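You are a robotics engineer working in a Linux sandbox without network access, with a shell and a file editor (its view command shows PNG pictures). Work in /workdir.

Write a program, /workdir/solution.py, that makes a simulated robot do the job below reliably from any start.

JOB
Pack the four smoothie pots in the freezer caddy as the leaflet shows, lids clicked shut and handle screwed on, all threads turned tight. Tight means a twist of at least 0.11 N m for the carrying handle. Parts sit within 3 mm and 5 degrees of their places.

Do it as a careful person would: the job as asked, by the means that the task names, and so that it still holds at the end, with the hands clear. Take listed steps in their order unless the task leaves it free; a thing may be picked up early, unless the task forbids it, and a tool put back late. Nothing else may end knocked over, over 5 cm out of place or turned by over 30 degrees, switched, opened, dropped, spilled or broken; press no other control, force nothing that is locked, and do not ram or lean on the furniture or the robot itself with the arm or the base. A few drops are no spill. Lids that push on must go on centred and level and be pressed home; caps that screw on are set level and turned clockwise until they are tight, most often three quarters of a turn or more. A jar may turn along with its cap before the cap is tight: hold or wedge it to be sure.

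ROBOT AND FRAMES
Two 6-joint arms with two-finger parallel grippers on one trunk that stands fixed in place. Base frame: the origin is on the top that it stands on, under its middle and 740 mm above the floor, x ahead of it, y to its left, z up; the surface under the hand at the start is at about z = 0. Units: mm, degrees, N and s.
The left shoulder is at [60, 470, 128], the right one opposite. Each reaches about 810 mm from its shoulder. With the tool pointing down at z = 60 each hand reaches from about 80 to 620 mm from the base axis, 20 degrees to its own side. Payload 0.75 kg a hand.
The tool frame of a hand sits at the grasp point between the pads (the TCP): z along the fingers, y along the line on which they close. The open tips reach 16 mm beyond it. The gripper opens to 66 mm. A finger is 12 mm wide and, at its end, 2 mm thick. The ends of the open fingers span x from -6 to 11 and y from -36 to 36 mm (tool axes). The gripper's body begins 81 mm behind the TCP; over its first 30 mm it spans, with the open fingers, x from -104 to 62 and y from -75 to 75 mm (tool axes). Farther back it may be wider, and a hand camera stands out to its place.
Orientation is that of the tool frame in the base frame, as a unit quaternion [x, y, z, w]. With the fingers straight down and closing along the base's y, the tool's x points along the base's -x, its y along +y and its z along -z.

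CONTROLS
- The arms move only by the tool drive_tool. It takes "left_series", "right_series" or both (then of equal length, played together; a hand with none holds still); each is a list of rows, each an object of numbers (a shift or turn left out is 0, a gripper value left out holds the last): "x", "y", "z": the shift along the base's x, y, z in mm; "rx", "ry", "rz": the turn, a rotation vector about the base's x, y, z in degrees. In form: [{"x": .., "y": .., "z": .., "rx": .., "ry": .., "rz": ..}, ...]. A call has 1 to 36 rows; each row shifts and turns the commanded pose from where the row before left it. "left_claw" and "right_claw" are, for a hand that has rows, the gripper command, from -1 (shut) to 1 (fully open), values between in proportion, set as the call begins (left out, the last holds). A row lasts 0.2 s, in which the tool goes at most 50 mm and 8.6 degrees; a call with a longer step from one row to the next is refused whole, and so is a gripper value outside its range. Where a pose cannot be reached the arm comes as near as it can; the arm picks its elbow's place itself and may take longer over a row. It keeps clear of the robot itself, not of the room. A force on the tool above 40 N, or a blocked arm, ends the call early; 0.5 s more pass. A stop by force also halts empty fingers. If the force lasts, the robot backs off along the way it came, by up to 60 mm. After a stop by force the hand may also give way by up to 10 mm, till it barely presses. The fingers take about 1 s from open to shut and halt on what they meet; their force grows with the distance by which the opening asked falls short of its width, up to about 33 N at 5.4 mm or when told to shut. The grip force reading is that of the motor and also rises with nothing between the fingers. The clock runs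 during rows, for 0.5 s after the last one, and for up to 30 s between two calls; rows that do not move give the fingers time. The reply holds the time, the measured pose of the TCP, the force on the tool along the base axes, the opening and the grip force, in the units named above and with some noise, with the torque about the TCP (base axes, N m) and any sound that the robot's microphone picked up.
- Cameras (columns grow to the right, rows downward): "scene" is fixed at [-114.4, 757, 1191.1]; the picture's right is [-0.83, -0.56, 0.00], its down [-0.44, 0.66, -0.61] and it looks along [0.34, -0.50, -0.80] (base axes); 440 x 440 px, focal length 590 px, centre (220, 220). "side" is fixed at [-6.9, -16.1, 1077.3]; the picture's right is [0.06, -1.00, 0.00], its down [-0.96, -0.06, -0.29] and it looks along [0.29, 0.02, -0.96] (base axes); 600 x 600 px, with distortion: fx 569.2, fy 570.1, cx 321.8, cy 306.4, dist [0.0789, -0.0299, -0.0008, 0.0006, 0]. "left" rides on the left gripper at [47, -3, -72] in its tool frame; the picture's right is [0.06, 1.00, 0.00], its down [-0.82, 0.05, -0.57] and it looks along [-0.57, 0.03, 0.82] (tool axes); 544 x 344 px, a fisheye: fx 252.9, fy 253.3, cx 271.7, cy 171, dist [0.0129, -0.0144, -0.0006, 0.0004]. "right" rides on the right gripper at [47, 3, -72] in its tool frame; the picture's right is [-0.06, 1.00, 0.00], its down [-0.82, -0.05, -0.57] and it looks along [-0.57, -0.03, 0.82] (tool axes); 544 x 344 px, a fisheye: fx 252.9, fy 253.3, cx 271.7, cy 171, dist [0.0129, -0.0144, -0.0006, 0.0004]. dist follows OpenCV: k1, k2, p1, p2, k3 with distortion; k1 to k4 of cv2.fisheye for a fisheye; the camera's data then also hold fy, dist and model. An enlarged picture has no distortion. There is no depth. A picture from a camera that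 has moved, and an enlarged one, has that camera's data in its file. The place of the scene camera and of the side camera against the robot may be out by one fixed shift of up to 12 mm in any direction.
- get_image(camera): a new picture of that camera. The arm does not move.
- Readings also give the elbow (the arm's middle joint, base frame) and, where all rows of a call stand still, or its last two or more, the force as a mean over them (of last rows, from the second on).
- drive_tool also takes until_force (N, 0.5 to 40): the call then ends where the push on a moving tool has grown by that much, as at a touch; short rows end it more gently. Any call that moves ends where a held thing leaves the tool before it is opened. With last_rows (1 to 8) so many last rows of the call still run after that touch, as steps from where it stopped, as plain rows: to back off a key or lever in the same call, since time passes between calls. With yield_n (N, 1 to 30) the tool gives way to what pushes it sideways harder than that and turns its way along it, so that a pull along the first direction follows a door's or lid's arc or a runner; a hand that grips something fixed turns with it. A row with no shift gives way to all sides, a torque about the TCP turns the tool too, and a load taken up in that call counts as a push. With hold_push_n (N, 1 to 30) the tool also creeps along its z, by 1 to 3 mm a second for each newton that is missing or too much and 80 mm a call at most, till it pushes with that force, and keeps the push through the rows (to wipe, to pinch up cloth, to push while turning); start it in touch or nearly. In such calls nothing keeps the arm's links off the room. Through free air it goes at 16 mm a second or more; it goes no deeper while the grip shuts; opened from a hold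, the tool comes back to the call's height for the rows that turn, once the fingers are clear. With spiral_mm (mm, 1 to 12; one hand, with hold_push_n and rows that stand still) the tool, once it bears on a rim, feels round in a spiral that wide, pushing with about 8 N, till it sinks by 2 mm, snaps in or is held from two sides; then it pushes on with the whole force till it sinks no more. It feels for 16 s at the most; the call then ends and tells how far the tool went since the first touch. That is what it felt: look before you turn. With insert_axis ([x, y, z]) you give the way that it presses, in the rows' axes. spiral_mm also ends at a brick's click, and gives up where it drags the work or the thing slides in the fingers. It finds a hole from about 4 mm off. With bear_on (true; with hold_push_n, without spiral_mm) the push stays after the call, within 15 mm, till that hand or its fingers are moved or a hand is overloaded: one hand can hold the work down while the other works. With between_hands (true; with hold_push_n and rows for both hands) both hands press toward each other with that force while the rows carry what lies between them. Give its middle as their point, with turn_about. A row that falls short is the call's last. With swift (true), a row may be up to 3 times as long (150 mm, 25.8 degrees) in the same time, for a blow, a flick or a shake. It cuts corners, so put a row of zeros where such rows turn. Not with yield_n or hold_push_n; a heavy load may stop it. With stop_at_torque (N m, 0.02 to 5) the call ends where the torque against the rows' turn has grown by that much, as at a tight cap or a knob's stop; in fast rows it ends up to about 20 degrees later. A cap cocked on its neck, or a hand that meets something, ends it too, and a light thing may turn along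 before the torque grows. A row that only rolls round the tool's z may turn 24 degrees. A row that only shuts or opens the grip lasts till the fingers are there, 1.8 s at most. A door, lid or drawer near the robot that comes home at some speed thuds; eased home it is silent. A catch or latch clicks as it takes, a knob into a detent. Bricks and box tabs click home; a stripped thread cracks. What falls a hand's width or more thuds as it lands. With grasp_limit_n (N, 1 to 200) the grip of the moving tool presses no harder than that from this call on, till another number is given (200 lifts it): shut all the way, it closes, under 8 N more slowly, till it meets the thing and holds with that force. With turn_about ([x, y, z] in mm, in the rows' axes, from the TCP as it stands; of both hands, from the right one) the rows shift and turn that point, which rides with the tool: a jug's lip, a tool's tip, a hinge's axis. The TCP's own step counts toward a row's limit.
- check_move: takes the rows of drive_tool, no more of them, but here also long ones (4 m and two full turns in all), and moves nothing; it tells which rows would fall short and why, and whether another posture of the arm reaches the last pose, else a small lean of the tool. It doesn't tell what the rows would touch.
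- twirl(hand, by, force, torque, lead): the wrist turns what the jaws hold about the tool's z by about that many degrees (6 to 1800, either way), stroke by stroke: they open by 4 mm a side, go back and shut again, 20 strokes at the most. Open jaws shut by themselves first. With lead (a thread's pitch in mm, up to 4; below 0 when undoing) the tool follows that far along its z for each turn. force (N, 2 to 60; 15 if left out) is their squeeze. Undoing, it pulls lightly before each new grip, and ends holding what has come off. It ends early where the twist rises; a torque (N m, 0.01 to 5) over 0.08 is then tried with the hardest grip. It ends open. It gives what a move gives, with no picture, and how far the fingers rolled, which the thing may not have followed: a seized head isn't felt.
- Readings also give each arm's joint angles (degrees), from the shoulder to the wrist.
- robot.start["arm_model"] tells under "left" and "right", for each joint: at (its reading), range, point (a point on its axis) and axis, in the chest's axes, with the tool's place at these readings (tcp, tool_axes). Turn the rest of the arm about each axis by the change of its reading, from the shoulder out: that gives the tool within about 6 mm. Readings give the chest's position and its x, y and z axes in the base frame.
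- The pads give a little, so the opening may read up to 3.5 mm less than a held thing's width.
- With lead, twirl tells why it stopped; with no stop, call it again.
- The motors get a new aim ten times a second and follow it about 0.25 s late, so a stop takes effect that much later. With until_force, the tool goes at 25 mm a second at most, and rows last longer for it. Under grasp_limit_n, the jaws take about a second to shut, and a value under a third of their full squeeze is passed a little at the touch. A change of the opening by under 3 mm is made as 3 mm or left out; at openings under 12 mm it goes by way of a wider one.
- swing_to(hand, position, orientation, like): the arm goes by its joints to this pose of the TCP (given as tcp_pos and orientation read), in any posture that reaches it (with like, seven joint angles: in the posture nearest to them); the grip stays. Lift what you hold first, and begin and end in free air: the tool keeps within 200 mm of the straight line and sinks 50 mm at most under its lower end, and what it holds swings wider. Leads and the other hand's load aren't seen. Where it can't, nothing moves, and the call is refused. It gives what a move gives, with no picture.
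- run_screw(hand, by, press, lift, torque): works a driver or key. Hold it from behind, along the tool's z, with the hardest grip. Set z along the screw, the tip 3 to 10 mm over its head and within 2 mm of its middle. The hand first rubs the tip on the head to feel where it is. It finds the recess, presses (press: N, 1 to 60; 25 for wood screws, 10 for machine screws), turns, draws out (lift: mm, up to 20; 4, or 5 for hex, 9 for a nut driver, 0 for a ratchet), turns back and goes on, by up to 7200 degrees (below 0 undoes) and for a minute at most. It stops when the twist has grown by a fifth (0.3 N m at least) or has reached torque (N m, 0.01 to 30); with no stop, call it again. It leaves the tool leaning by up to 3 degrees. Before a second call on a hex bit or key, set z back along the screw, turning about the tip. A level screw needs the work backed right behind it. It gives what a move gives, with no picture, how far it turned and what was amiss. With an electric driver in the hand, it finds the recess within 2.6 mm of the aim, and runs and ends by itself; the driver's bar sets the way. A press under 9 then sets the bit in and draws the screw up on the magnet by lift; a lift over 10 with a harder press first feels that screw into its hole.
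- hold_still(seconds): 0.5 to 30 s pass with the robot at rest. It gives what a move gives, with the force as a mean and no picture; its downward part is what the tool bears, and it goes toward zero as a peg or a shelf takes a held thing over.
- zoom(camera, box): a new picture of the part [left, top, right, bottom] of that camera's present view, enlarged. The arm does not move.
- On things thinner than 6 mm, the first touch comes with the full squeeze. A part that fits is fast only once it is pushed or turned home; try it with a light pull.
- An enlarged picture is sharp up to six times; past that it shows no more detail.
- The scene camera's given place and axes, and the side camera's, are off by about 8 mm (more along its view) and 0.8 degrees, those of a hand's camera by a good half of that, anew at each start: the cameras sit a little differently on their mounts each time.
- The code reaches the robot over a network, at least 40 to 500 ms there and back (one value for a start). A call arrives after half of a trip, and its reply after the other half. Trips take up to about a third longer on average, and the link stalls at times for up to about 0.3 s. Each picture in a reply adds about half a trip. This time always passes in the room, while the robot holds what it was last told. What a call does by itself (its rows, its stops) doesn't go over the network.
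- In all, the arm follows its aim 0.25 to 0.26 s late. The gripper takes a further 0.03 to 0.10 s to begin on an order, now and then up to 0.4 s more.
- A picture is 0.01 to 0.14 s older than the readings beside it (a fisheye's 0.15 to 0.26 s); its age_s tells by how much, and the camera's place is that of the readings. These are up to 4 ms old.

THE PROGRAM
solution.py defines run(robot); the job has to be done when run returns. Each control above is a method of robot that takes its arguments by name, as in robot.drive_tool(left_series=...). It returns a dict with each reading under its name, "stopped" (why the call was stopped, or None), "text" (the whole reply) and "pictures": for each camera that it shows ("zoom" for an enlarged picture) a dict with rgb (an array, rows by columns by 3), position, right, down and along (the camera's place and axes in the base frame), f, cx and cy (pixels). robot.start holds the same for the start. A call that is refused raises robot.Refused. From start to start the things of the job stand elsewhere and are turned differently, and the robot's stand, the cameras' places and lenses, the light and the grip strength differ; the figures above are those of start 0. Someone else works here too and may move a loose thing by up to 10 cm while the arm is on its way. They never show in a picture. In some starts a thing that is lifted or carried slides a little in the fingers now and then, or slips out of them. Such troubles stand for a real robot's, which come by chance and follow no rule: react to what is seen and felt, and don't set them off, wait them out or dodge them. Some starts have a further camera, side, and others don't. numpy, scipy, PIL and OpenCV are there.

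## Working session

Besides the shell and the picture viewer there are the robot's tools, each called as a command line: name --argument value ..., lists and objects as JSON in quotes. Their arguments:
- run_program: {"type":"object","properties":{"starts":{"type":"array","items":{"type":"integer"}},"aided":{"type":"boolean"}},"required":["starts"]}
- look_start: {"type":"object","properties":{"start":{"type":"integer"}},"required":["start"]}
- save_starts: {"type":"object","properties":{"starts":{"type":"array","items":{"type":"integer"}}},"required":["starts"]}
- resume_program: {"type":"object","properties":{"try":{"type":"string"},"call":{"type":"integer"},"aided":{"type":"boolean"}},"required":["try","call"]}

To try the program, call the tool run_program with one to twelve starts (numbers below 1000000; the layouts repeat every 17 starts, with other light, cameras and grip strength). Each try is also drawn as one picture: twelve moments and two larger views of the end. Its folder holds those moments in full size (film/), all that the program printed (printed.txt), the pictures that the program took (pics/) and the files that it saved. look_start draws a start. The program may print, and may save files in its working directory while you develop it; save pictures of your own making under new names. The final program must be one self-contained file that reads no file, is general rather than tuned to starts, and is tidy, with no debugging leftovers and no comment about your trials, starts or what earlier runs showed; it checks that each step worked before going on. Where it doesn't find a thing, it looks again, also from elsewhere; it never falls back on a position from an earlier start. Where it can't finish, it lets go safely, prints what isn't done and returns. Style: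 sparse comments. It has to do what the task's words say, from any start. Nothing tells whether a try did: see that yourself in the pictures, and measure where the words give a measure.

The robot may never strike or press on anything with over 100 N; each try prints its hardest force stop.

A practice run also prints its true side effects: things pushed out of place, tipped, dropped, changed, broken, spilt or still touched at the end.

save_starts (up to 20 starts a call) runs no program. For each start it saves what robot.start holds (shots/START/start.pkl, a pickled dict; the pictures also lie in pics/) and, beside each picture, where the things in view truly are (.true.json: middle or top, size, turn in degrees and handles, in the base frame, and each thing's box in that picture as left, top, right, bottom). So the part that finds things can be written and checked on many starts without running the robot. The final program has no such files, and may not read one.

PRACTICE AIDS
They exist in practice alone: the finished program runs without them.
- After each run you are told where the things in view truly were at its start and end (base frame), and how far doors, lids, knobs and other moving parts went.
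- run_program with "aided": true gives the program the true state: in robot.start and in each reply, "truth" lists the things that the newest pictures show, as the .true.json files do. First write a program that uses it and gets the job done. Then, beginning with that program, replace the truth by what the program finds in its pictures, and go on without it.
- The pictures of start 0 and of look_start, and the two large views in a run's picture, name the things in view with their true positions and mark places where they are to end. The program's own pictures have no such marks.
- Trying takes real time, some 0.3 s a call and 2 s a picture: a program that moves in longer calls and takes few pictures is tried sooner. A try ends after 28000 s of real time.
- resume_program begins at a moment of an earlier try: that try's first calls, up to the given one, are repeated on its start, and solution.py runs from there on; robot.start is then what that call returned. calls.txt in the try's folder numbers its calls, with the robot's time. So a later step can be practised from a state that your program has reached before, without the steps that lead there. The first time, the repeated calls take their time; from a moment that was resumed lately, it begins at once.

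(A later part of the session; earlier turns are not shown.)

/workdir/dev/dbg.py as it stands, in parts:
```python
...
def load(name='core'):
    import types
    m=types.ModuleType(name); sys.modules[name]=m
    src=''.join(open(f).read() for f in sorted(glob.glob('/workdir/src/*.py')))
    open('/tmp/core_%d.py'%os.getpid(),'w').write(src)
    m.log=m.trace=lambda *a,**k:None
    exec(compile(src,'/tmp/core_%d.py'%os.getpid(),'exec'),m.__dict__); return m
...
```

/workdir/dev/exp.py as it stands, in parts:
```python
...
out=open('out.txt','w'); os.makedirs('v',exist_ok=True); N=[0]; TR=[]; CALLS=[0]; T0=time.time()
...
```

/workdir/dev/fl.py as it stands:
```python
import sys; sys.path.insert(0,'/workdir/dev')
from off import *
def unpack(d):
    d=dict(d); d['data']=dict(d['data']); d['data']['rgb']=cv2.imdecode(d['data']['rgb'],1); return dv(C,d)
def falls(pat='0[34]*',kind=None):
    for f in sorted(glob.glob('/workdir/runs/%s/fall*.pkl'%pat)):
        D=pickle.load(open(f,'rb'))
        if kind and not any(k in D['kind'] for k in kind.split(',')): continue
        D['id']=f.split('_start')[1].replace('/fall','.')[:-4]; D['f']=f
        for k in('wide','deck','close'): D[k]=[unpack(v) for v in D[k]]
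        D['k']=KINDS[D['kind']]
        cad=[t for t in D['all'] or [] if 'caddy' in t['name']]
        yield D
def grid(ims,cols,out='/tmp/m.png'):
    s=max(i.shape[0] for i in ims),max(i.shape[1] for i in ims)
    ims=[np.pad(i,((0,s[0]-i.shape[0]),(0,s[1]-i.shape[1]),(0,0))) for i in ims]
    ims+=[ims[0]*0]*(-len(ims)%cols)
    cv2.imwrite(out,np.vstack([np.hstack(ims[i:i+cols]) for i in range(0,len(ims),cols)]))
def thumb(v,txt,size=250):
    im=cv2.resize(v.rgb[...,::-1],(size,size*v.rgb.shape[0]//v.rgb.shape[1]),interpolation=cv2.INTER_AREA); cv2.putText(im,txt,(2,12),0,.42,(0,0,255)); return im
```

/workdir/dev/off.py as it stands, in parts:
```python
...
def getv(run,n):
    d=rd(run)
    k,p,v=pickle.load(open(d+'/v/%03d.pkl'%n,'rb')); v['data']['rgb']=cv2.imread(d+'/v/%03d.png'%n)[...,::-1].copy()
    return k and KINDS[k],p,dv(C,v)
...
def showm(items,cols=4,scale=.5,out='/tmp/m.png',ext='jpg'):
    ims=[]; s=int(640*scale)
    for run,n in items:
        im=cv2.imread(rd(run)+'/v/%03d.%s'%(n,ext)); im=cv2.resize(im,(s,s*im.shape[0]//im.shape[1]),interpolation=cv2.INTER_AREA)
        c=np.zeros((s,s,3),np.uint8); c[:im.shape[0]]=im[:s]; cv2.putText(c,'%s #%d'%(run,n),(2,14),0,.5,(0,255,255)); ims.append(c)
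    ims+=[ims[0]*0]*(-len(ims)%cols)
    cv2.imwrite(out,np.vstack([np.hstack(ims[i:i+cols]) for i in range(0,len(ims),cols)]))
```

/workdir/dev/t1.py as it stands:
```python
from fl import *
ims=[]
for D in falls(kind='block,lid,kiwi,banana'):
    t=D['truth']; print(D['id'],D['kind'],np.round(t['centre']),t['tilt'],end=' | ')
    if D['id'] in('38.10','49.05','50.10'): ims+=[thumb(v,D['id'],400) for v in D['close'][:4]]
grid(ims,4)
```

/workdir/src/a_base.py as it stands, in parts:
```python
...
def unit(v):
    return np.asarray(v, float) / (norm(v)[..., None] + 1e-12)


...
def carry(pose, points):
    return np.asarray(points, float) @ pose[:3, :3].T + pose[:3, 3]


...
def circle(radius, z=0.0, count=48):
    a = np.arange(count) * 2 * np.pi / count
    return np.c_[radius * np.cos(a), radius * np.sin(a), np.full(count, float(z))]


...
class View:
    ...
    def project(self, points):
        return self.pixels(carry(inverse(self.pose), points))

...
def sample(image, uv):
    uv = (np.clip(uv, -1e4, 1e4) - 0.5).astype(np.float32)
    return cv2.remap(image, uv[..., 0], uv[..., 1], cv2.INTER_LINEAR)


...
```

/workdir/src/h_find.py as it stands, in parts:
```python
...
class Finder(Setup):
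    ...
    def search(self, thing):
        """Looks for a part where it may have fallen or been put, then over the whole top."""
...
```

```bash
cd /workdir; grep -n -i "pot\|mess\|TROUBLE\|step" runs/040_start14/out.txt | cut -c1-220 | head -150
```

```text
1:   6 caddy spotted 0.84 [362.23  24.21  -0.38]
3:  76 stock [('handle', array([523., 402.])), ('lid', array([235., 417.])), ('lid', array([265., 180.])), ('lid', array([367., 405.])), ('lid', array([238., 294.])), ('spinach block', array([ 292., -357.])), ('carrot bl
5:  80   inspect pot 0.86 [358.24 252.69  38.85] tilt 0.3 #2
6:  82   inspect pot 0.85 [348.71 163.44  38.56] tilt 0.3 #3
7:  84   inspect pot 0.82 [462.35 261.03  38.98] tilt 0.4 #4
8:  86   inspect pot 0.82 [445.31 176.96  38.95] tilt 0.5 #5
9:  86 MESS pot 0
10:  88   inspect pot 0.88 [358.28 252.71  38.62] tilt 0.3 #6
11:  90   inspect pot 0.82 [358.29 252.71  38.61] tilt 0.3 #7
18: 111 MESS pot 0
19: 114   inspect pot 0.83 [348.8  163.61  38.9 ] tilt 0.3 #11
20: 116   inspect pot 0.83 [348.79 163.68  38.96] tilt 0.2 #12
27: 135 MESS pot 1
28: 138   inspect pot 0.65 [314.46 498.65  34.83] tilt 90.4 #16
29: 140   inspect pot 0.64 [317.04 495.35  26.64] tilt 90.0 #17
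36: 163 MESS lid 0
45: 189 MESS lid 1
51: 202 MESS kiwi 0
60: 233 MESS kiwi 1
70: 259 MESS banana 0
79: 290 MESS banana 1
88: 317 MESS raspberry block 0
98: 351 messed
99: 351 === STEP 2 pot in the green well t=693 real 579
100: 355   inspect pot 0.85 [444.88 177.15  38.79] tilt 0.3 #54
101: 357   inspect pot 0.82 [444.79 177.41  38.89] tilt 0.2 #55
102: 357 plan pot direct 0.5004962750097158 ('left', 0) relay inf False
116: 379   pot down 15.076650683289088 [  0.04  -0.75 -15.19  -0.13  -0.21  -0.78]
117: 380   pot down 8 [ 0.83  0.18 -7.6  -0.59 -0.6   0.14]
118: 382   pot down 1.5 [ 0.44  0.08 -2.19 -0.2  -0.7   0.05]
120: 389   seated pot 0.57 [-0.21 -0.05 -0.16] tilt 0.3 yaw -0.0 left 0 #61
121: 389 === STEP 3 pot in the orange well t=756 real 629
122: 391   inspect pot 0.83 [462.47 261.12  38.75] tilt 0.4 #62
123: 393   inspect pot 0.8 [462.47 261.15  38.73] tilt 0.4 #63
124: 393 plan pot direct 2.0360677324312144 ('left', 16) relay inf False
138: 418   pot down 14.131297258784357 [ -0.81  -0.54 -13.79  -0.34  -0.08   0.2 ]
139: 420   pot down 8 [ 0.63  0.59 -5.83 -0.49 -0.32  0.25]
140: 422   pot down 1.5 [ 0.81  0.48  0.07 -0.63 -0.52  0.22]
142: 430   seated pot 0.6 [-0.86  0.59 -0.48] tilt 0.6 yaw 0.1 right 16 #69
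143: 430 === STEP 4 pot in the pink well t=825 real 683
144: 433   inspect pot 0.62 [102.12 175.09  23.04] tilt 90.7 #70
145: 435   inspect pot 0.57 [102.49 175.89  25.84] tilt 90.9 #71
146: 435 plan pot direct 6.023409330811939 ('left', 48) relay 3.9499645834170267 ('left', 56, array([140. , 140. ,  30.2]), np.float64(0.00011459665254114654))
160: 459   pot down 14.134982103671078 [ -0.05  -0.28 -14.19   0.24  -0.67  -1.22]
161: 460   pot down 8 [-0.48 -0.32 -9.14 -0.14  0.13 -0.66]
162: 461   pot down 1.5 [-0.58  0.3  -0.82 -0.66 -0.22 -0.62]
164: 469   seated pot 0.64 [ 0.72 -0.31 -0.37] tilt 0.6 yaw -0.1 left 48 #77
165: 469 === STEP 5 pot in the purple well t=902 real 743
166: 471   inspect pot 0.65 [292.84 500.86  29.63] tilt 179.6 #78
167: 473   inspect pot 0.42 [292.8  500.9   29.78] tilt 179.6 #79
168: 479 search pot on_top [(array([225., 469.]), 1.31), (array([224., 471.,  36.]), np.float64(0.68)), (array([203., 579.,  25.]), np.float64(0.43)), (array([176., 573.,  36.]), np.float64(0.4))]
169: 481   inspect pot 0.67 [224.88 469.08  29.66] tilt 0.0 #80
170: 483   inspect pot 0.65 [224.74 469.04  29.36] tilt 0.1 #81
171: 483 plan pot direct 1.9009935961307394 ('left', 0) relay inf False
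200: 547   pot down 17.526786670069953 [  0.18  -0.12 -18.38  -0.05  -0.03   0.41]
223: 596   pot down 14.19477320083351 [  0.76  -0.68 -13.99  -0.75  -0.55  -0.69]
224: 597   pot down 8 [ 0.38  0.34 -6.99 -0.42 -0.21 -0.04]
225: 598   pot down 1.5 [ 0.48  0.14 -0.46 -0.4  -0.29 -0.09]
227: 605   seated pot 0.49 [-0.75 -0.31 -0.81] tilt 0.5 yaw 0.0 left 0 #99
228: 605 === STEP 6 spinach block in its pot t=1118 real 940
250: 647   under pot 0.57 [-0.28 -0.41]
253: 647 === STEP 7 carrot block in its pot t=1192 real 994
275: 692   under pot 0.41 [-0.29  0.02]
278: 692 === STEP 8 raspberry block in its pot t=1266 real 1051
307: 759   under pot 0.76 [ 0.56 -0.43]
310: 759 === STEP 9 blueberry block in its pot t=1383 real 1142
331: 801 TROUBLE the blueberry block does not sit right in the fingers
357: 859 TROUBLE the blueberry block does not sit right in the fingers
382: 911   under pot 0.44 [1.11 0.6 ]
384: 911 TROUBLE the blueberry block is not in its place
387: 919   under pot 0.42 [1.08 0.59]
416: 972   under pot 0.37 [1.07 0.72]
418: 972 TROUBLE the blueberry block is not in its place
421: 980   under pot 0.39 [1.05 0.85]
440:1017 TROUBLE the blueberry block does not sit right in the fingers
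445:1030   under pot 0.38 [-0.36  0.11]
472:1097 TROUBLE the blueberry block does not sit right in the fingers
473:1097 FAILED blueberry block in its pot the blueberry block does not sit right in the fingers
```

```bash
cd /workdir; sed -n 9,35p runs/040_start14/out.txt | cut -c1-220; sed -n 165,228p runs/040_start14/out.txt | cut -c1-200; cd dev; cat > /tmp/a.py <<'E'
from off import *
showm([((40,14),n) for n in (78,79,80,81,99,69)],cols=3,scale=.7,ext='png')
E
PYTHONPATH=. python /tmp/a.py
```

```text
  86 MESS pot 0
  88   inspect pot 0.88 [358.28 252.71  38.62] tilt 0.3 #6
  90   inspect pot 0.82 [358.29 252.71  38.61] tilt 0.3 #7
  90   relay left -120 [105.   175.    36.78] 65.00000000005343
  93   above 0.51 [-0.29  0.01  1.69 -0.04  0.01 -0.08] #8
  98   gripped [-0.34 -0.29 -0.11 -0.36 -0.05  0.16] w 52.1 [   6.52   18.32  126.33   68.59   67.91 -140.2 ]
  99   reference 0.36 [ 0.21  0.07  0.16 -0.24 -2.82  0.45] #9
 104   in hand 0.46 w 52.1 [ 0.38  0.19  0.15 -0.49 -2.9   0.88] #10
 107   set down [ 0.14  0.45  0.11 -0.53 -0.19 -0.18] [ 81.23  39.9   85.7   -0.98 114.9    1.3 ]
 111 MESS pot 0
 114   inspect pot 0.83 [348.8  163.61  38.9 ] tilt 0.3 #11
 116   inspect pot 0.83 [348.79 163.68  38.96] tilt 0.2 #12
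 116   relay left -120 [315.   490.    36.78] 65.00000000005343
 118   above 0.58 [-0.85  0.02  1.99 -0.02  0.2   0.03] #13
 123   gripped [ 0.04 -0.58 -0.86 -0.65 -0.11  0.02] w 52.1 [  67.02   12.88  135.59 -106.51   46.3   143.8 ]
 124   reference 0.51 [ 0.78  0.1   0.36 -0.04 -3.36  0.13] #14
 129   in hand 0.47 w 52.1 [ 0.01  0.2  -0.03  0.03 -3.14  0.05] #15
 131   set down [ 0.12  0.12 -0.63 -0.03  0.16  0.14] [-16.71  31.32 102.2   13.69 104.69  13.3 ]
 135 MESS pot 1
 138   inspect pot 0.65 [314.46 498.65  34.83] tilt 90.4 #16
 140   inspect pot 0.64 [317.04 495.35  26.64] tilt 90.0 #17
 140   relay left -56 [280.   490.    34.34] 10.000000000649868
 143   above 0.51 [ 0.78  0.27  0.18 -0.04  0.07  0.16] #18
 151   gripped [-0.03 -0.75  0.96  0.24  0.32  0.46] w 52.1 [ 31.08  -0.21 145.99 -55.41  59.41  93.5 ]
 152   reference 0.44 [-0.43  0.15 -0.16  0.26 -0.31  0.42] #19
 157   in hand 0.46 w 52.1 [ 0.04 -0.1   0.21  0.44  0.71  0.58] #20
 159   set down [-0.03 -0.95 -0.51 -0.24  0.53  0.49] [-16.7   15.49 117.59  10.5   91.6   13.8 ]
 469 === STEP 5 pot in the purple well t=902 real 743
 471   inspect pot 0.65 [292.84 500.86  29.63] tilt 179.6 #78
 473   inspect pot 0.42 [292.8  500.9   29.78] tilt 179.6 #79
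 479 search pot on_top [(array([225., 469.]), 1.31), (array([224., 471.,  36.]), np.float64(0.68)), (array([203., 579.,  25.]), np.float64(0.43)), (array([176., 573.,  36.]), np.float64(0.4))]
 481   inspect pot 0.67 [224.88 469.08  29.66] tilt 0.0 #80
 483   inspect pot 0.65 [224.74 469.04  29.36] tilt 0.1 #81
 483 plan pot direct 1.9009935961307394 ('left', 0) relay inf False
 485   above 0.72 [-0.24  0.02  0.26  0.08 -0.    0.02] #82
 491   gripped [-0.48 -0.65 -0.31 -0.08 -0.14  0.47] w 52.1 [  0.41 -26.38 150.83  -1.69  57.3   -0.1 ]
 492   reference 0.59 [-0.41  0.22 -0.19  0.1  -0.14 -0.02] #83
 496   in hand 0.54 w 52.1 [ 0.03  0.07 -0.06  0.39 -0.22 -0.02] #84
 496   caddy 244 278 [ 0.49  1.1  -3.17  0.43 -0.08  0.01]
 496   load at [ 0.28  0.74 77.82]
 502   in hand 0.56 w 52.1 [-0.35 -0.03 -0.15 -0.12 -1.78  0.13] #85
 502   caddy 166 198 [-0.89 -1.1   0.13  0.03  0.03 -0.01]
 502   load at [-0.47  0.2  20.39]
 511   in hand 0.4 w 52.1 [-0.54  0.06 -0.28  1.89 -0.88  0.1 ] #86
 511   caddy 172 207 [-0.08  0.07  0.29  0.02  0.04 -0.02]
 511   load at [-3.16 -0.34 26.86]
 520   in hand 0.36 w 52.1 [-0.56  0.01 -0.29  2.02 -1.05  0.12] #87
 520   caddy 165 204 [-0.01  0.06  0.19  0.03  0.04  0.03]
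 520   load at [-2.76 -0.57 22.77]
 529   in hand 0.59 w 52.1 [-0.5   0.   -0.19 -0.11 -2.22  0.19] #88
 529   caddy 171 205 [ 0.27 -0.24  0.2   0.05 -0.01 -0.01]
 529   load at [-3.49 -0.97 22.47]
 538   in hand 0.53 w 52.1 [-0.33  0.06 -0.19 -0.18 -0.86  0.1 ] #89
 538   caddy 166 205 [ 0.05 -0.18  0.21 -0.01  0.02 -0.02]
 538   load at [-2.1  -0.27 27.08]
 541   in hand 0.51 w 52.1 [-0.34  0.01 -0.21 -0.22 -0.89  0.08] #90
 541   caddy 176 202 [-0.23  0.32 -0.03  0.06  0.01 -0.02]
 541   load at [-1.25 -0.19 26.02]
 541   lined up [-0.44  0.02 -1.04 -0.66 -0.3   0.16] [63.39 50.61 35.16 -0.97 95.51 20.  ]
 547   in hand 0.54 w 52.1 [ 0.84  0.23  0.48 -1.41  1.18 -0.08] #91
 547   caddy 166 195 [ 0.11 -0.21  0.09  0.04  0.01  0.02]
 547   load at [-1.34 -1.03 17.56]
 547   pot down 17.526786670069953 [  0.18  -0.12 -18.38  -0.05  -0.03   0.41]
 549   in hand 0.48 w 52.1 [-0.66  0.21 -0.34 -0.8   0.89 -0.  ] #92
 549   caddy 163 196 [-0.13  0.3   0.13 -0.    0.07  0.02]
 549   load at [-1.39 -0.72 19.09]
 558   in hand 0.5 w 52.1 [-0.58  0.24 -0.34 -0.85  1.2   0.02] #93
 558   caddy 164 196 [ 0.    0.02  0.12  0.01  0.04 -0.  ]
 558   load at [-1.69 -1.07 20.91]
 567   in hand 0.44 w 52.1 [-0.64  0.22 -0.35 -0.78  1.11  0.01] #94
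 567   caddy 170 197 [ 0.02 -0.06  0.08  0.08  0.04 -0.02]
 567   load at [-0.48 -0.37 24.61]
 576   in hand 0.49 w 52.1 [-0.58  0.26 -0.35 -0.97  1.21 -0.09] #95
 576   caddy 174 197 [-0.19 -0.    0.02  0.04  0.01  0.01]
 576   load at [-1.16 -0.07 21.05]
 585   in hand 0.48 w 52.1 [-0.64  0.27 -0.38 -0.96  1.08 -0.07] #96
 585   caddy 176 203 [ 0.13 -0.24  0.03  0.05  0.04 -0.01]
 585   load at [-0.53  0.89 26.01]
 589   in hand 0.47 w 52.1 [-0.64  0.25 -0.34 -1.07  1.15 -0.06] #97
 589   caddy 170 200 [ 0.1   0.13  0.18  0.03  0.02 -0.03]
 589   load at [-0.34  0.22 24.87]
 589   lined up [-0.25 -0.22  0.13 -0.25 -0.07 -0.71] [63.39 49.72 37.06 -0.89 93.8  20.73]
 596   in hand 0.44 w 52.1 [-0.89  0.2  -0.48 -0.93  0.03  0.02] #98
 596   caddy 164 192 [-0.03  0.02  0.02  0.    0.02  0.02]
 596   load at [-0.77 -0.84 14.26]
 596   pot down 14.19477320083351 [  0.76  -0.68 -13.99  -0.75  -0.55  -0.69]
 597   pot down 8 [ 0.38  0.34 -6.99 -0.42 -0.21 -0.04]
 598   pot down 1.5 [ 0.48  0.14 -0.46 -0.4  -0.29 -0.09]
 605   caddy 230 244 [-0.08 -0.18 -0.12  0.07  0.03  0.  ]
 605   seated pot 0.49 [-0.75 -0.31 -0.81] tilt 0.5 yaw 0.0 left 0 #99
 605 === STEP 6 spinach block in its pot t=1118 real 940Traceback (most recent call last):
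  File "/tmp/a.py", line 1, in <module>
    from off import *
  File "/workdir/dev/off.py", line 3, in <module>
    from exp import *
  File "/workdir/dev/exp.py", line 3, in <module>
    from vis import *
  File "/workdir/dev/vis.py", line 2, in <module>
    from dbg import *
  File "/workdir/dev/dbg.py", line 1, in <module>
    import sys, pickle, glob, os, time, numpy as np, cv2
ModuleNotFoundError: No module named 'cv2'
```

View /tmp/m.png

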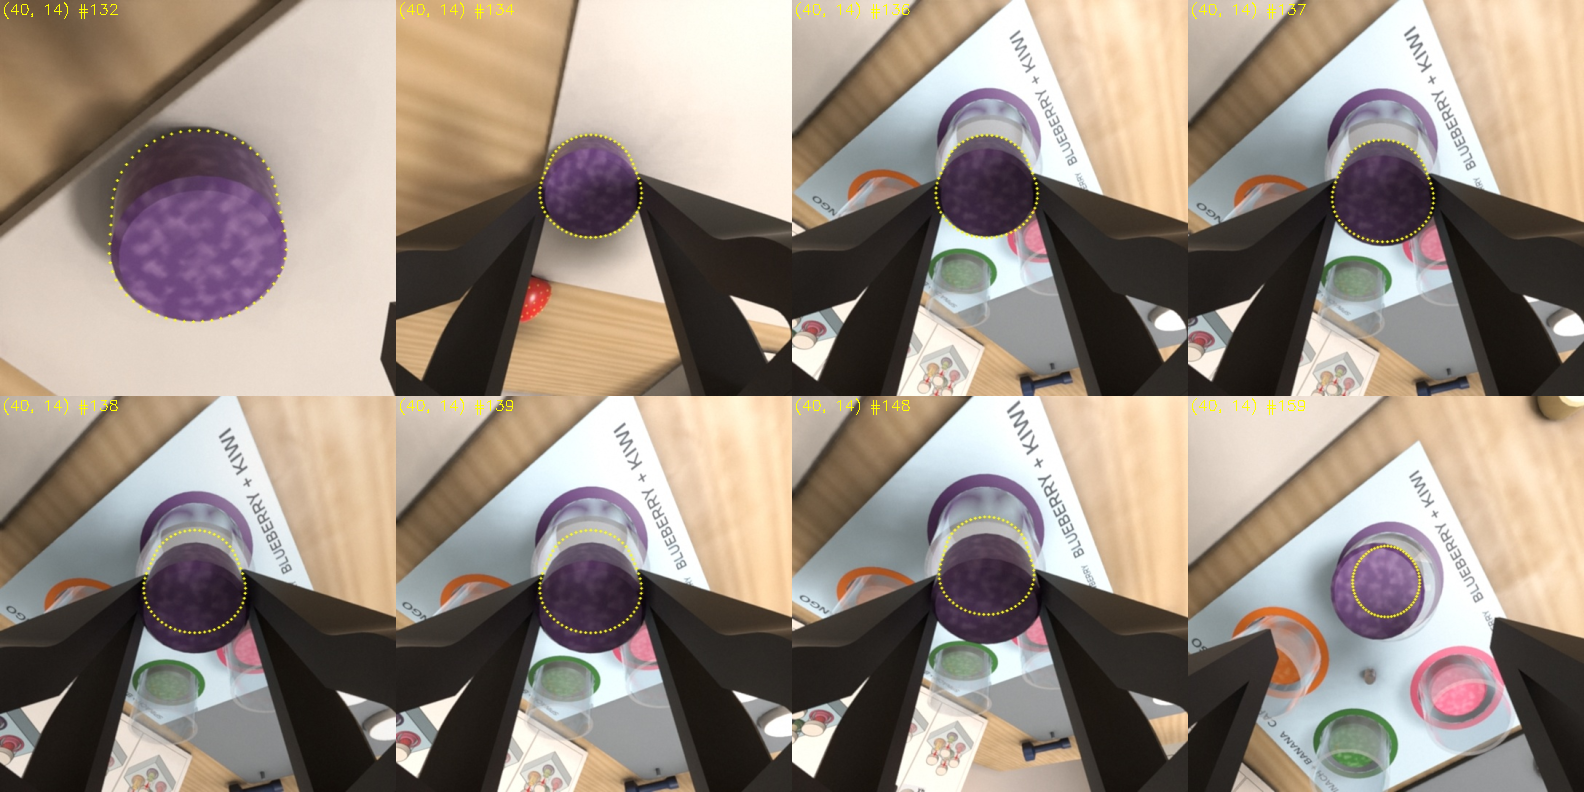

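```bash
cd /workdir/dev; cp /tmp/a.py t1.py; python t1.py; tail -20 ../runs/040_start14/printed.txt | cut -c1-200
```

```text
(no output)
```

View /tmp/m.png

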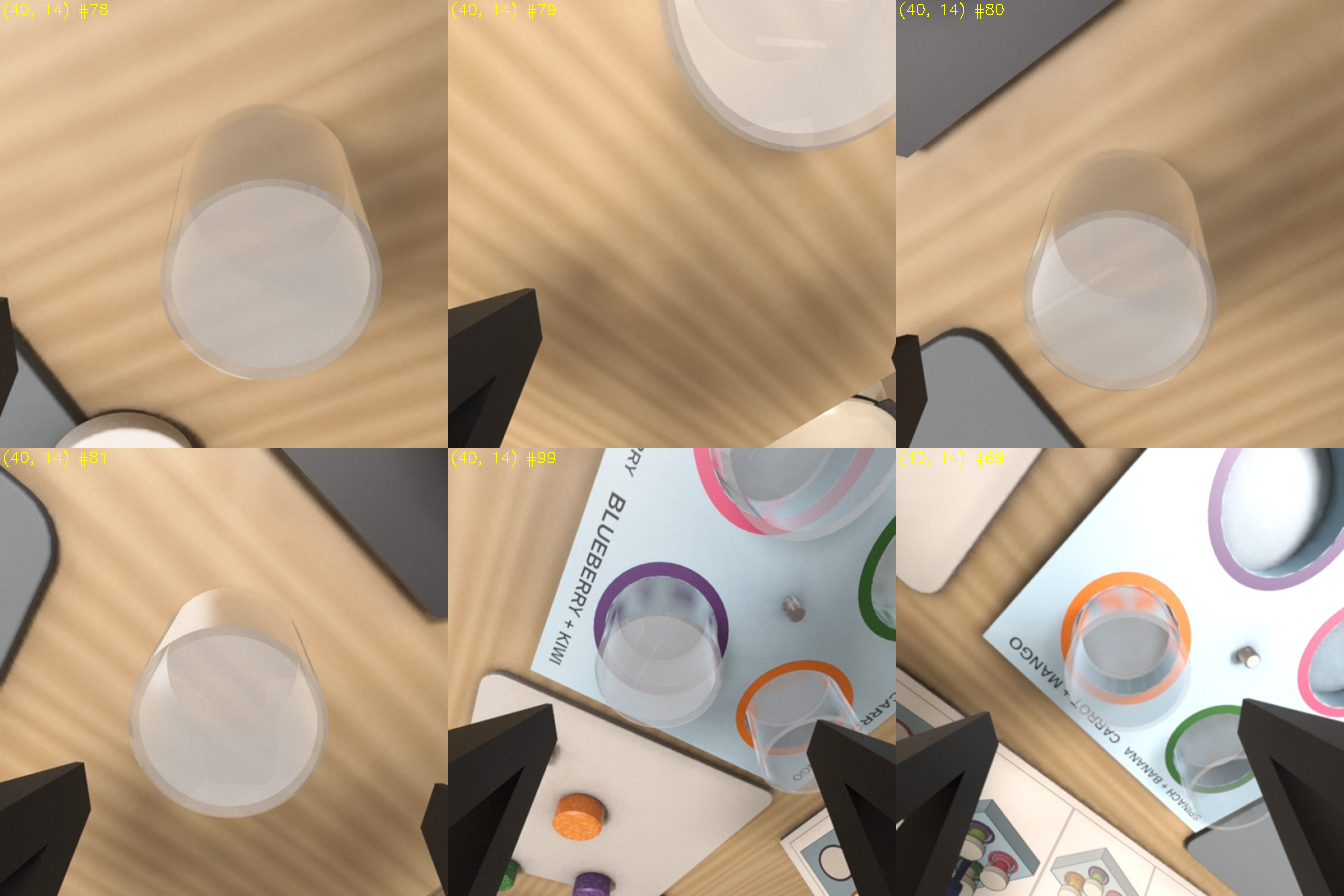

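```bash
cd /workdir/dev; cat pairs.py; cat fl.py; cat > t1.py <<'E'
from off import *
import re
it=[]
for d in sorted(glob.glob('/workdir/runs/03[6-9]_*')+glob.glob('/workdir/runs/040_*')):
    if not os.path.exists(d+'/out.txt'): continue
    run=(int(d.split('/')[-1][:3]),int(d.split('start')[-1]))
    for l in open(d+'/out.txt'):
        m=re.search(r'inspect pot ([\d.]+) \[(.*)\] tilt ([\d.]+) #(\d+)',l)
        if m: it.append((run,int(m[4]),float(m[1]),float(m[3]),[float(x) for x in m[2].split()]))
pickle.dump(it,open('/tmp/potviews.pkl','wb'))
print(len(it))
sel=[i for i in it if (i[3]>5 or i[4][2]<35 or i[4][2]>42) and i[2]>.4]
print(len(sel))
for s in sel: print(s)
showm([(i[0],i[1]) for i in sel[:48]],cols=8,scale=.33,ext='png')
E
python t1.py
```

```text
from fl import *
import re
def pairs(word,runs='038_*',lo=0.6):
    for d in sorted(glob.glob('/workdir/runs/'+runs)):
        run=(int(d.split('/')[-1][:3]),int(d.split('start')[1])); L=lines(run)
        for a,b in zip(L,L[1:]):
            m,n=[re.search(r'inspect (\w* ?%s) ([\d.]+).*tilt ([\d.]+) #(\d+)'%word,l) for l in(a,b)]
            if m and n and float(n[2])>lo and float(m[2])>lo:
                k,p,v=getv(run,int(n[4])); yield run,int(n[4]),k,p,[getv(run,int(m[4]))[2],v]
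import sys; sys.path.insert(0,'/workdir/dev')
from off import *
def unpack(d):
    d=dict(d); d['data']=dict(d['data']); d['data']['rgb']=cv2.imdecode(d['data']['rgb'],1); return dv(C,d)
def falls(pat='0[34]*',kind=None):
    for f in sorted(glob.glob('/workdir/runs/%s/fall*.pkl'%pat)):
        D=pickle.load(open(f,'rb'))
        if kind and not any(k in D['kind'] for k in kind.split(',')): continue
        D['id']=f.split('_start')[1].replace('/fall','.')[:-4]; D['f']=f
        for k in('wide','deck','close'): D[k]=[unpack(v) for v in D[k]]
        D['k']=KINDS[D['kind']]
        cad=[t for t in D['all'] or [] if 'caddy' in t['name']]
        yield D
def grid(ims,cols,out='/tmp/m.png'):
    s=max(i.shape[0] for i in ims),max(i.shape[1] for i in ims)
    ims=[np.pad(i,((0,s[0]-i.shape[0]),(0,s[1]-i.shape[1]),(0,0))) for i in ims]
    ims+=[ims[0]*0]*(-len(ims)%cols)
    cv2.imwrite(out,np.vstack([np.hstack(ims[i:i+cols]) for i in range(0,len(ims),cols)]))
def thumb(v,txt,size=250):
    im=cv2.resize(v.rgb[...,::-1],(size,size*v.rgb.shape[0]//v.rgb.shape[1]),interpolation=cv2.INTER_AREA); cv2.putText(im,txt,(2,12),0,.42,(0,0,255)); return im
432
82
((36, 0), 10, 0.76, 17.3, [307.36, -27.35, 45.12])
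((36, 0), 11, 0.51, 15.7, [306.57, -27.22, 44.55])
((36, 0), 14, 0.77, 1.7, [301.18, -30.43, 43.7])
((36, 0), 15, 0.53, 2.3, [301.08, -29.84, 43.67])
((36, 2), 25, 0.43, 88.3, [270.6, 330.73, 24.21])
((36, 3), 23, 0.7, 2.0, [300.14, 94.5, 43.04])
((36, 3), 24, 0.44, 1.7, [299.45, 94.28, 42.92])
((36, 3), 27, 0.68, 3.0, [299.13, 94.95, 42.99])
((36, 3), 28, 0.43, 3.0, [299.69, 94.92, 42.98])
((38, 24), 21, 0.41, 90.1, [304.83, 107.93, 38.58])
((38, 24), 24, 0.5, 40.6, [418.57, -94.42, 48.9])
((38, 24), 26, 0.43, 39.9, [336.1, -1.15, 48.17])
((38, 24), 27, 0.52, 42.2, [331.13, -85.16, 49.26])
((38, 24), 33, 0.42, 90.3, [304.97, 107.41, 36.37])
((38, 24), 36, 0.44, 39.1, [418.22, -94.62, 47.17])
((38, 24), 37, 0.45, 79.2, [330.61, 3.9, 42.25])
((38, 24), 38, 0.52, 41.8, [330.99, -85.31, 49.55])
((38, 24), 47, 0.53, 41.0, [418.4, -94.46, 49.24])
((38, 24), 49, 0.5, 78.8, [330.98, 4.06, 43.38])
((38, 24), 51, 0.54, 39.9, [330.78, -85.08, 49.03])
((38, 24), 60, 0.53, 41.5, [419.61, -93.13, 49.42])
((38, 24), 62, 0.43, 79.4, [330.17, 3.63, 40.18])
((38, 24), 63, 0.52, 40.2, [331.16, -85.38, 49.18])
((38, 24), 72, 0.53, 40.9, [418.35, -94.47, 48.87])
((38, 24), 74, 0.48, 79.2, [330.53, 3.56, 42.84])
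((38, 24), 75, 0.57, 40.3, [330.55, -85.29, 49.35])
((38, 25), 31, 0.46, 39.5, [336.95, 100.27, 49.1])
((38, 25), 32, 0.44, 17.8, [331.46, 102.93, 47.2])
((38, 25), 33, 0.64, 56.8, [332.9, 9.64, 49.49])
((38, 25), 34, 0.45, 53.5, [331.67, 2.74, 58.67])
((38, 25), 39, 0.5, 85.5, [-15.13, 357.55, 27.22])
((38, 25), 42, 0.47, 40.7, [336.78, 99.99, 49.02])
((38, 25), 43, 0.62, 57.0, [335.44, 9.33, 49.06])
((38, 25), 44, 0.46, 53.6, [338.65, 2.49, 58.71])
((38, 25), 49, 0.63, 91.5, [-18.04, 364.11, 25.32])
((38, 25), 64, 0.43, 8.9, [467.09, 349.91, 31.0])
((38, 35), 44, 0.8, 14.8, [304.7, -70.22, 54.86])
((38, 35), 45, 0.43, 19.3, [305.28, -71.96, 56.09])
((38, 35), 46, 0.58, 41.4, [310.27, -74.56, 49.52])
((38, 35), 47, 0.44, 38.9, [309.66, -74.46, 48.29])
((38, 35), 49, 0.42, 91.3, [345.5, -157.12, 34.15])
((39, 49), 5, 0.8, 14.3, [450.57, 275.59, 37.13])
((39, 49), 18, 0.79, 14.2, [450.68, 275.9, 37.16])
((39, 49), 19, 0.72, 13.8, [450.55, 276.23, 37.38])
((39, 50), 5, 0.82, 15.3, [499.13, 318.64, 35.37])
((39, 50), 18, 0.8, 15.0, [499.23, 318.63, 35.16])
((39, 50), 19, 0.72, 15.2, [499.21, 318.66, 35.48])
((40, 0), 16, 0.63, 90.6, [100.66, 242.13, 23.74])
((40, 0), 17, 0.58, 90.0, [101.78, 243.19, 26.45])
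((40, 0), 67, 0.6, 179.8, [102.97, 141.44, 29.37])
((40, 0), 68, 0.61, 179.5, [103.18, 141.41, 30.11])
((40, 0), 72, 0.65, 89.8, [180.22, 181.88, 22.17])
((40, 0), 73, 0.5, 90.8, [180.38, 182.82, 26.22])
((40, 0), 74, 0.65, 89.7, [180.26, 181.69, 22.54])
((40, 0), 75, 0.61, 89.9, [180.1, 182.63, 26.5])
((40, 0), 90, 0.44, 90.5, [284.61, 486.03, 27.81])
((40, 0), 91, 0.52, 90.9, [285.6, 485.81, 25.35])
((40, 14), 16, 0.65, 90.4, [314.46, 498.65, 34.83])
((40, 14), 17, 0.64, 90.0, [317.04, 495.35, 26.64])
((40, 14), 70, 0.62, 90.7, [102.12, 175.09, 23.04])
((40, 14), 71, 0.57, 90.9, [102.49, 175.89, 25.84])
((40, 14), 78, 0.65, 179.6, [292.84, 500.86, 29.63])
((40, 14), 79, 0.42, 179.6, [292.8, 500.9, 29.78])
((40, 14), 80, 0.67, 0.0, [224.88, 469.08, 29.66])
((40, 14), 81, 0.65, 0.1, [224.74, 469.04, 29.36])
((40, 16), 5, 0.83, 15.6, [498.22, 319.2, 35.61])
((40, 16), 16, 0.56, 90.7, [136.34, 69.3, 24.71])
((40, 16), 17, 0.65, 89.8, [136.47, 70.63, 26.94])
((40, 16), 65, 0.82, 15.5, [498.04, 319.42, 35.66])
((40, 16), 66, 0.75, 15.2, [498.26, 319.32, 36.06])
((40, 16), 75, 0.67, 89.6, [95.81, 175.37, 28.74])
((40, 16), 76, 0.67, 89.8, [95.6, 174.53, 27.14])
((40, 16), 80, 0.85, 0.4, [76.75, 256.77, 31.41])
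((40, 16), 81, 0.82, 0.3, [76.72, 256.33, 31.15])
((40, 16), 92, 0.81, 179.6, [551.59, 499.78, 29.88])
((40, 16), 93, 0.75, 179.4, [551.87, 499.67, 29.51])
((40, 16), 97, 0.56, 86.6, [64.78, 297.63, 28.4])
((40, 16), 98, 0.45, 86.7, [65.31, 298.96, 29.94])
((40, 16), 99, 0.66, 90.1, [73.68, 305.85, 25.5])
((40, 16), 100, 0.64, 90.3, [73.88, 305.85, 26.79])
((40, 16), 104, 0.85, 0.4, [74.56, 256.38, 31.4])
((40, 16), 105, 0.83, 0.3, [74.57, 256.09, 31.25])
```

View /tmp/m.png

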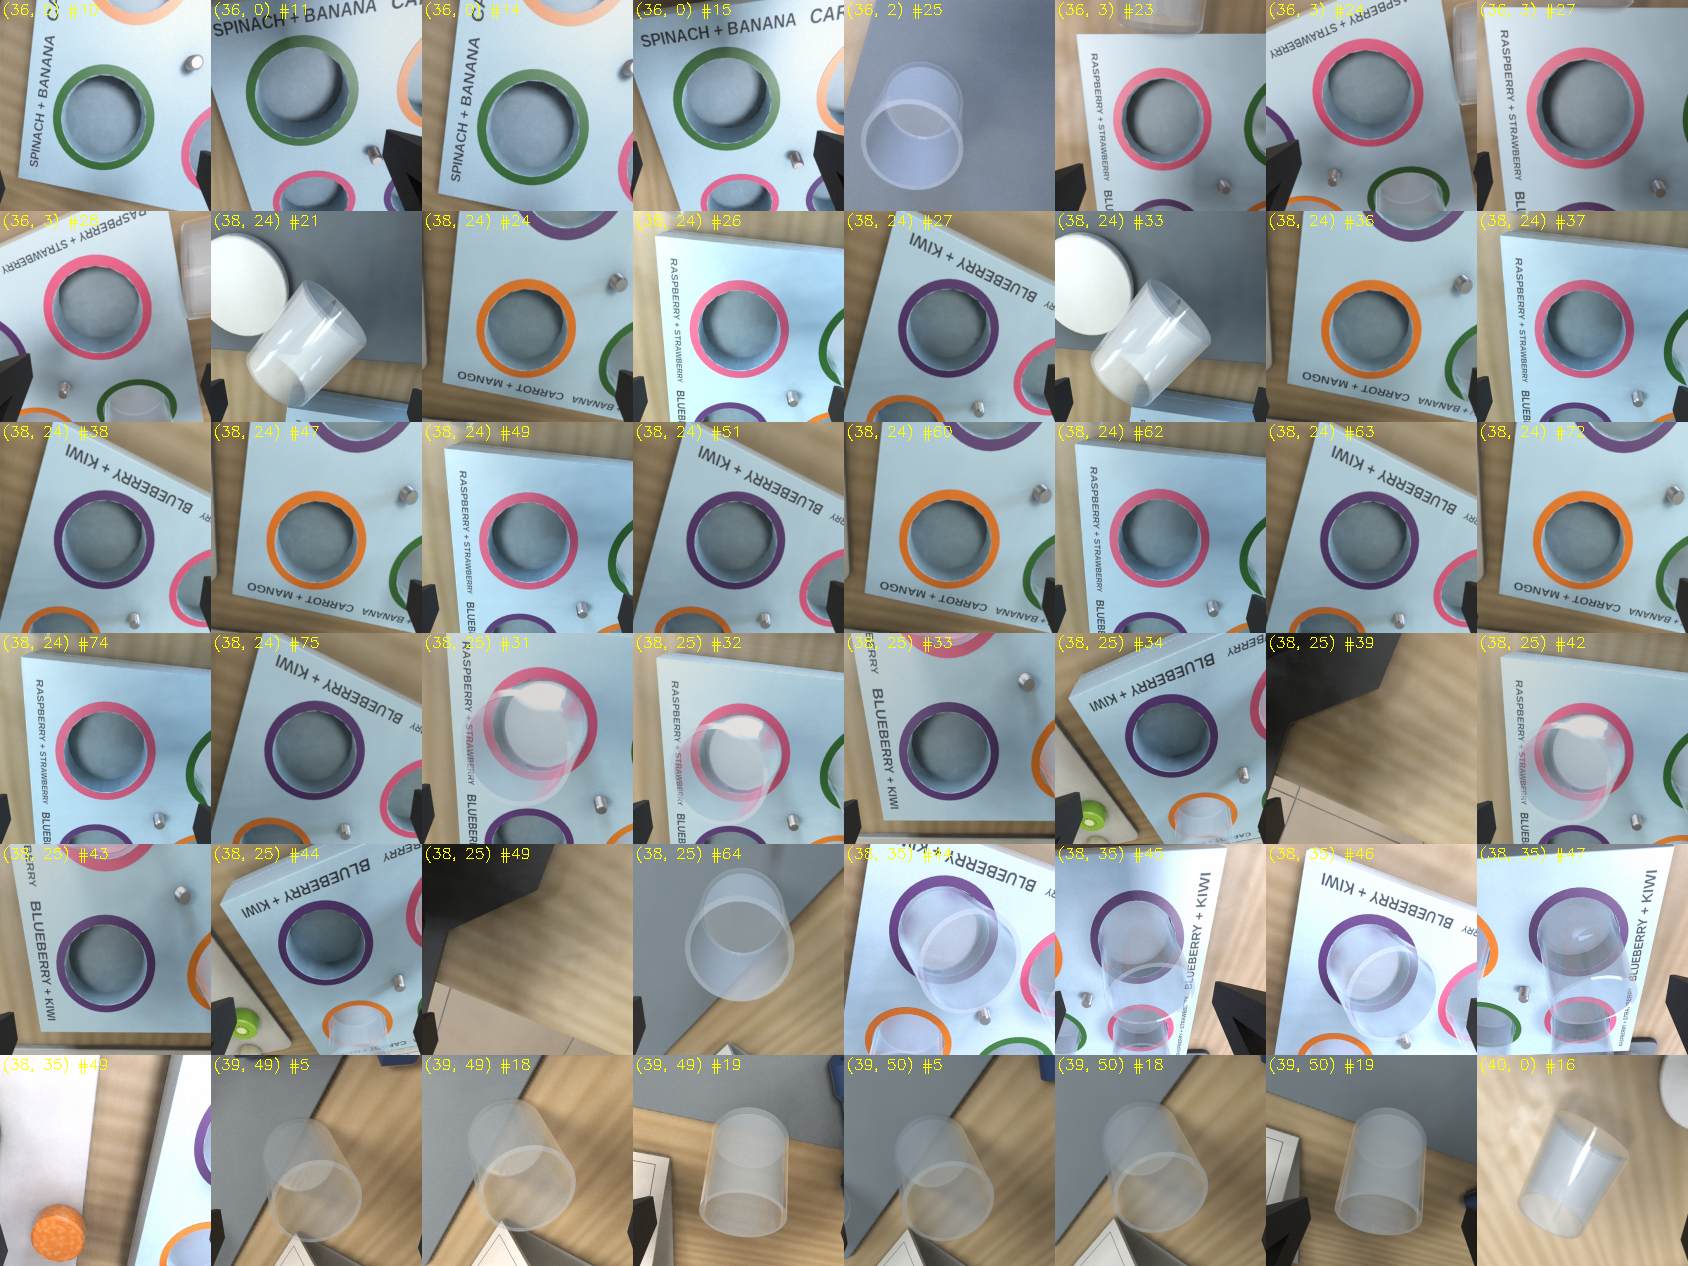

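```bash
cd /workdir/dev; cat > t1.py <<'E'
from off import *
it=pickle.load(open('/tmp/potviews.pkl','rb'))
def haze(view,pose,end):
    ring=circle(1,0,72)
    other=view.project(carry(pose,-end*POT.half*UP))-view.project(carry(pose,end*POT.half*UP))
    uv=[view.project(carry(pose,ring*r+end*POT.half*UP)) for r in (21,29.5)]
    keep=unit(uv[1]-uv[0])@unit(other)>0.6
    t=[sample(view.tones,u[None])[0] for u in uv]
    b=[x[:,1]+x[:,2]/0.3 for x in t]
    return np.median((b[0]-b[1])[keep]),np.median((t[0]-t[1])[keep,1]-(t[0]-t[1])[keep,0])
R=[]
for run,n,s,t,at in it:
    if s<.45 or (run[0]<39 and (t>5 or not 35<at[2]<42)): continue
    k,p,v=getv(run,n)
    r=[*haze(v,p,1),*haze(v,p,-1)]
    if t>5 or at[2]<35: print(run,n,s,t,at[2],np.round(r,2))
    else: R.append(r)
print(np.percentile(R,[0,1,10,50,90,99,100],axis=0).round(2))
showm([(i[0],i[1]) for i in it if i[0][0]==40 and (i[3]>20 or i[4][2]<35)],cols=8,scale=.33,ext='png')
E
python t1.py
```

```text
(39, 49) 5 0.8 14.3 37.13 [ 0.06 -0.09  0.21  0.11]
(39, 49) 18 0.79 14.2 37.16 [ 0.05 -0.07  0.19  0.08]
(39, 49) 19 0.72 13.8 37.38 [-0.15 -0.09  0.06  0.01]
(39, 50) 5 0.82 15.3 35.37 [-0.01 -0.09  0.13  0.04]
(39, 50) 18 0.8 15.0 35.16 [-0.02 -0.09  0.12  0.04]
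(39, 50) 19 0.72 15.2 35.48 [-0.15 -0.07  0.03  0.  ]
(40, 0) 16 0.63 90.6 23.74 [-0.05 -0.1  -0.06 -0.  ]
(40, 0) 17 0.58 90.0 26.45 [-0.1  -0.06 -0.02 -0.01]
(40, 0) 67 0.6 179.8 29.37 [ 0.   -0.02  0.31  0.21]
(40, 0) 68 0.61 179.5 30.11 [-0.04 -0.05  0.33  0.18]
(40, 0) 72 0.65 89.8 22.17 [-0.1  -0.02 -0.01 -0.02]
(40, 0) 73 0.5 90.8 26.22 [-0.16 -0.03 -0.02 -0.02]
(40, 0) 74 0.65 89.7 22.54 [-0.13 -0.05 -0.02 -0.02]
(40, 0) 75 0.61 89.9 26.5 [-0.15 -0.01 -0.1  -0.21]
(40, 0) 91 0.52 90.9 25.35 [-0.13 -0.07 -0.02 -0.01]
(40, 14) 16 0.65 90.4 34.83 [-0.1   0.01  0.01 -0.01]
(40, 14) 17 0.64 90.0 26.64 [-0.14 -0.06 -0.14 -0.05]
(40, 14) 70 0.62 90.7 23.04 [-0.09 -0.09 -0.08  0.  ]
(40, 14) 71 0.57 90.9 25.84 [-0.07 -0.1  -0.05 -0.02]
(40, 14) 78 0.65 179.6 29.63 [-0.03 -0.03  0.3   0.23]
(40, 14) 80 0.67 0.0 29.66 [ 0.32  0.22 -0.04 -0.05]
(40, 14) 81 0.65 0.1 29.36 [ 0.2   0.24 -0.02 -0.05]
(40, 16) 5 0.83 15.6 35.61 [-0.19 -0.06 -0.14  0.02]
(40, 16) 16 0.56 90.7 24.71 [-0.13 -0.07  0.07 -0.  ]
(40, 16) 17 0.65 89.8 26.94 [-0.12 -0.06 -0.13 -0.06]
(40, 16) 65 0.82 15.5 35.66 [-0.13 -0.07 -0.13  0.02]
(40, 16) 66 0.75 15.2 36.06 [-0.14 -0.1  -0.02  0.02]
(40, 16) 75 0.67 89.6 28.74 [-0.14 -0.07 -0.1  -0.1 ]
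(40, 16) 76 0.67 89.8 27.14 [-0.11 -0.07 -0.11 -0.05]
(40, 16) 80 0.85 0.4 31.41 [ 0.    0.01 -0.02  0.02]
(40, 16) 81 0.82 0.3 31.15 [-0.   -0.01  0.03  0.02]
(40, 16) 92 0.81 179.6 29.88 [-0.14 -0.04  0.1   0.12]
(40, 16) 93 0.75 179.4 29.51 [-0.07 -0.03  0.33  0.08]
(40, 16) 97 0.56 86.6 28.4 [  nan   nan  0.01 -0.  ]
(40, 16) 98 0.45 86.7 29.94 [-0.04 -0.01 -0.23 -0.18]
(40, 16) 99 0.66 90.1 25.5 [-0.14 -0.04 -0.01 -0.01]
(40, 16) 100 0.64 90.3 26.79 [-0.15 -0.03 -0.06 -0.13]
(40, 16) 104 0.85 0.4 31.4 [-0.02 -0.   -0.04  0.03]
(40, 16) 105 0.83 0.3 31.25 [-0.04 -0.02  0.05  0.05]
[[-0.17 -0.14 -0.15 -0.12]
 [-0.16 -0.11 -0.15 -0.11]
 [-0.1  -0.08 -0.09 -0.09]
 [ 0.01 -0.04  0.09 -0.05]
 [ 0.1  -0.01  0.18  0.05]
 [ 0.12  0.07  0.25  0.11]
 [ 0.14  0.15  0.31  0.14]]
numpy/_core/fromnumeric.py:3860: RuntimeWarning: Mean of empty slice.
  return _methods._mean(a, axis=axis, dtype=dtype,
numpy/_core/_methods.py:144: RuntimeWarning: invalid value encountered in divide
  ret = ret.dtype.type(ret / rcount)
```

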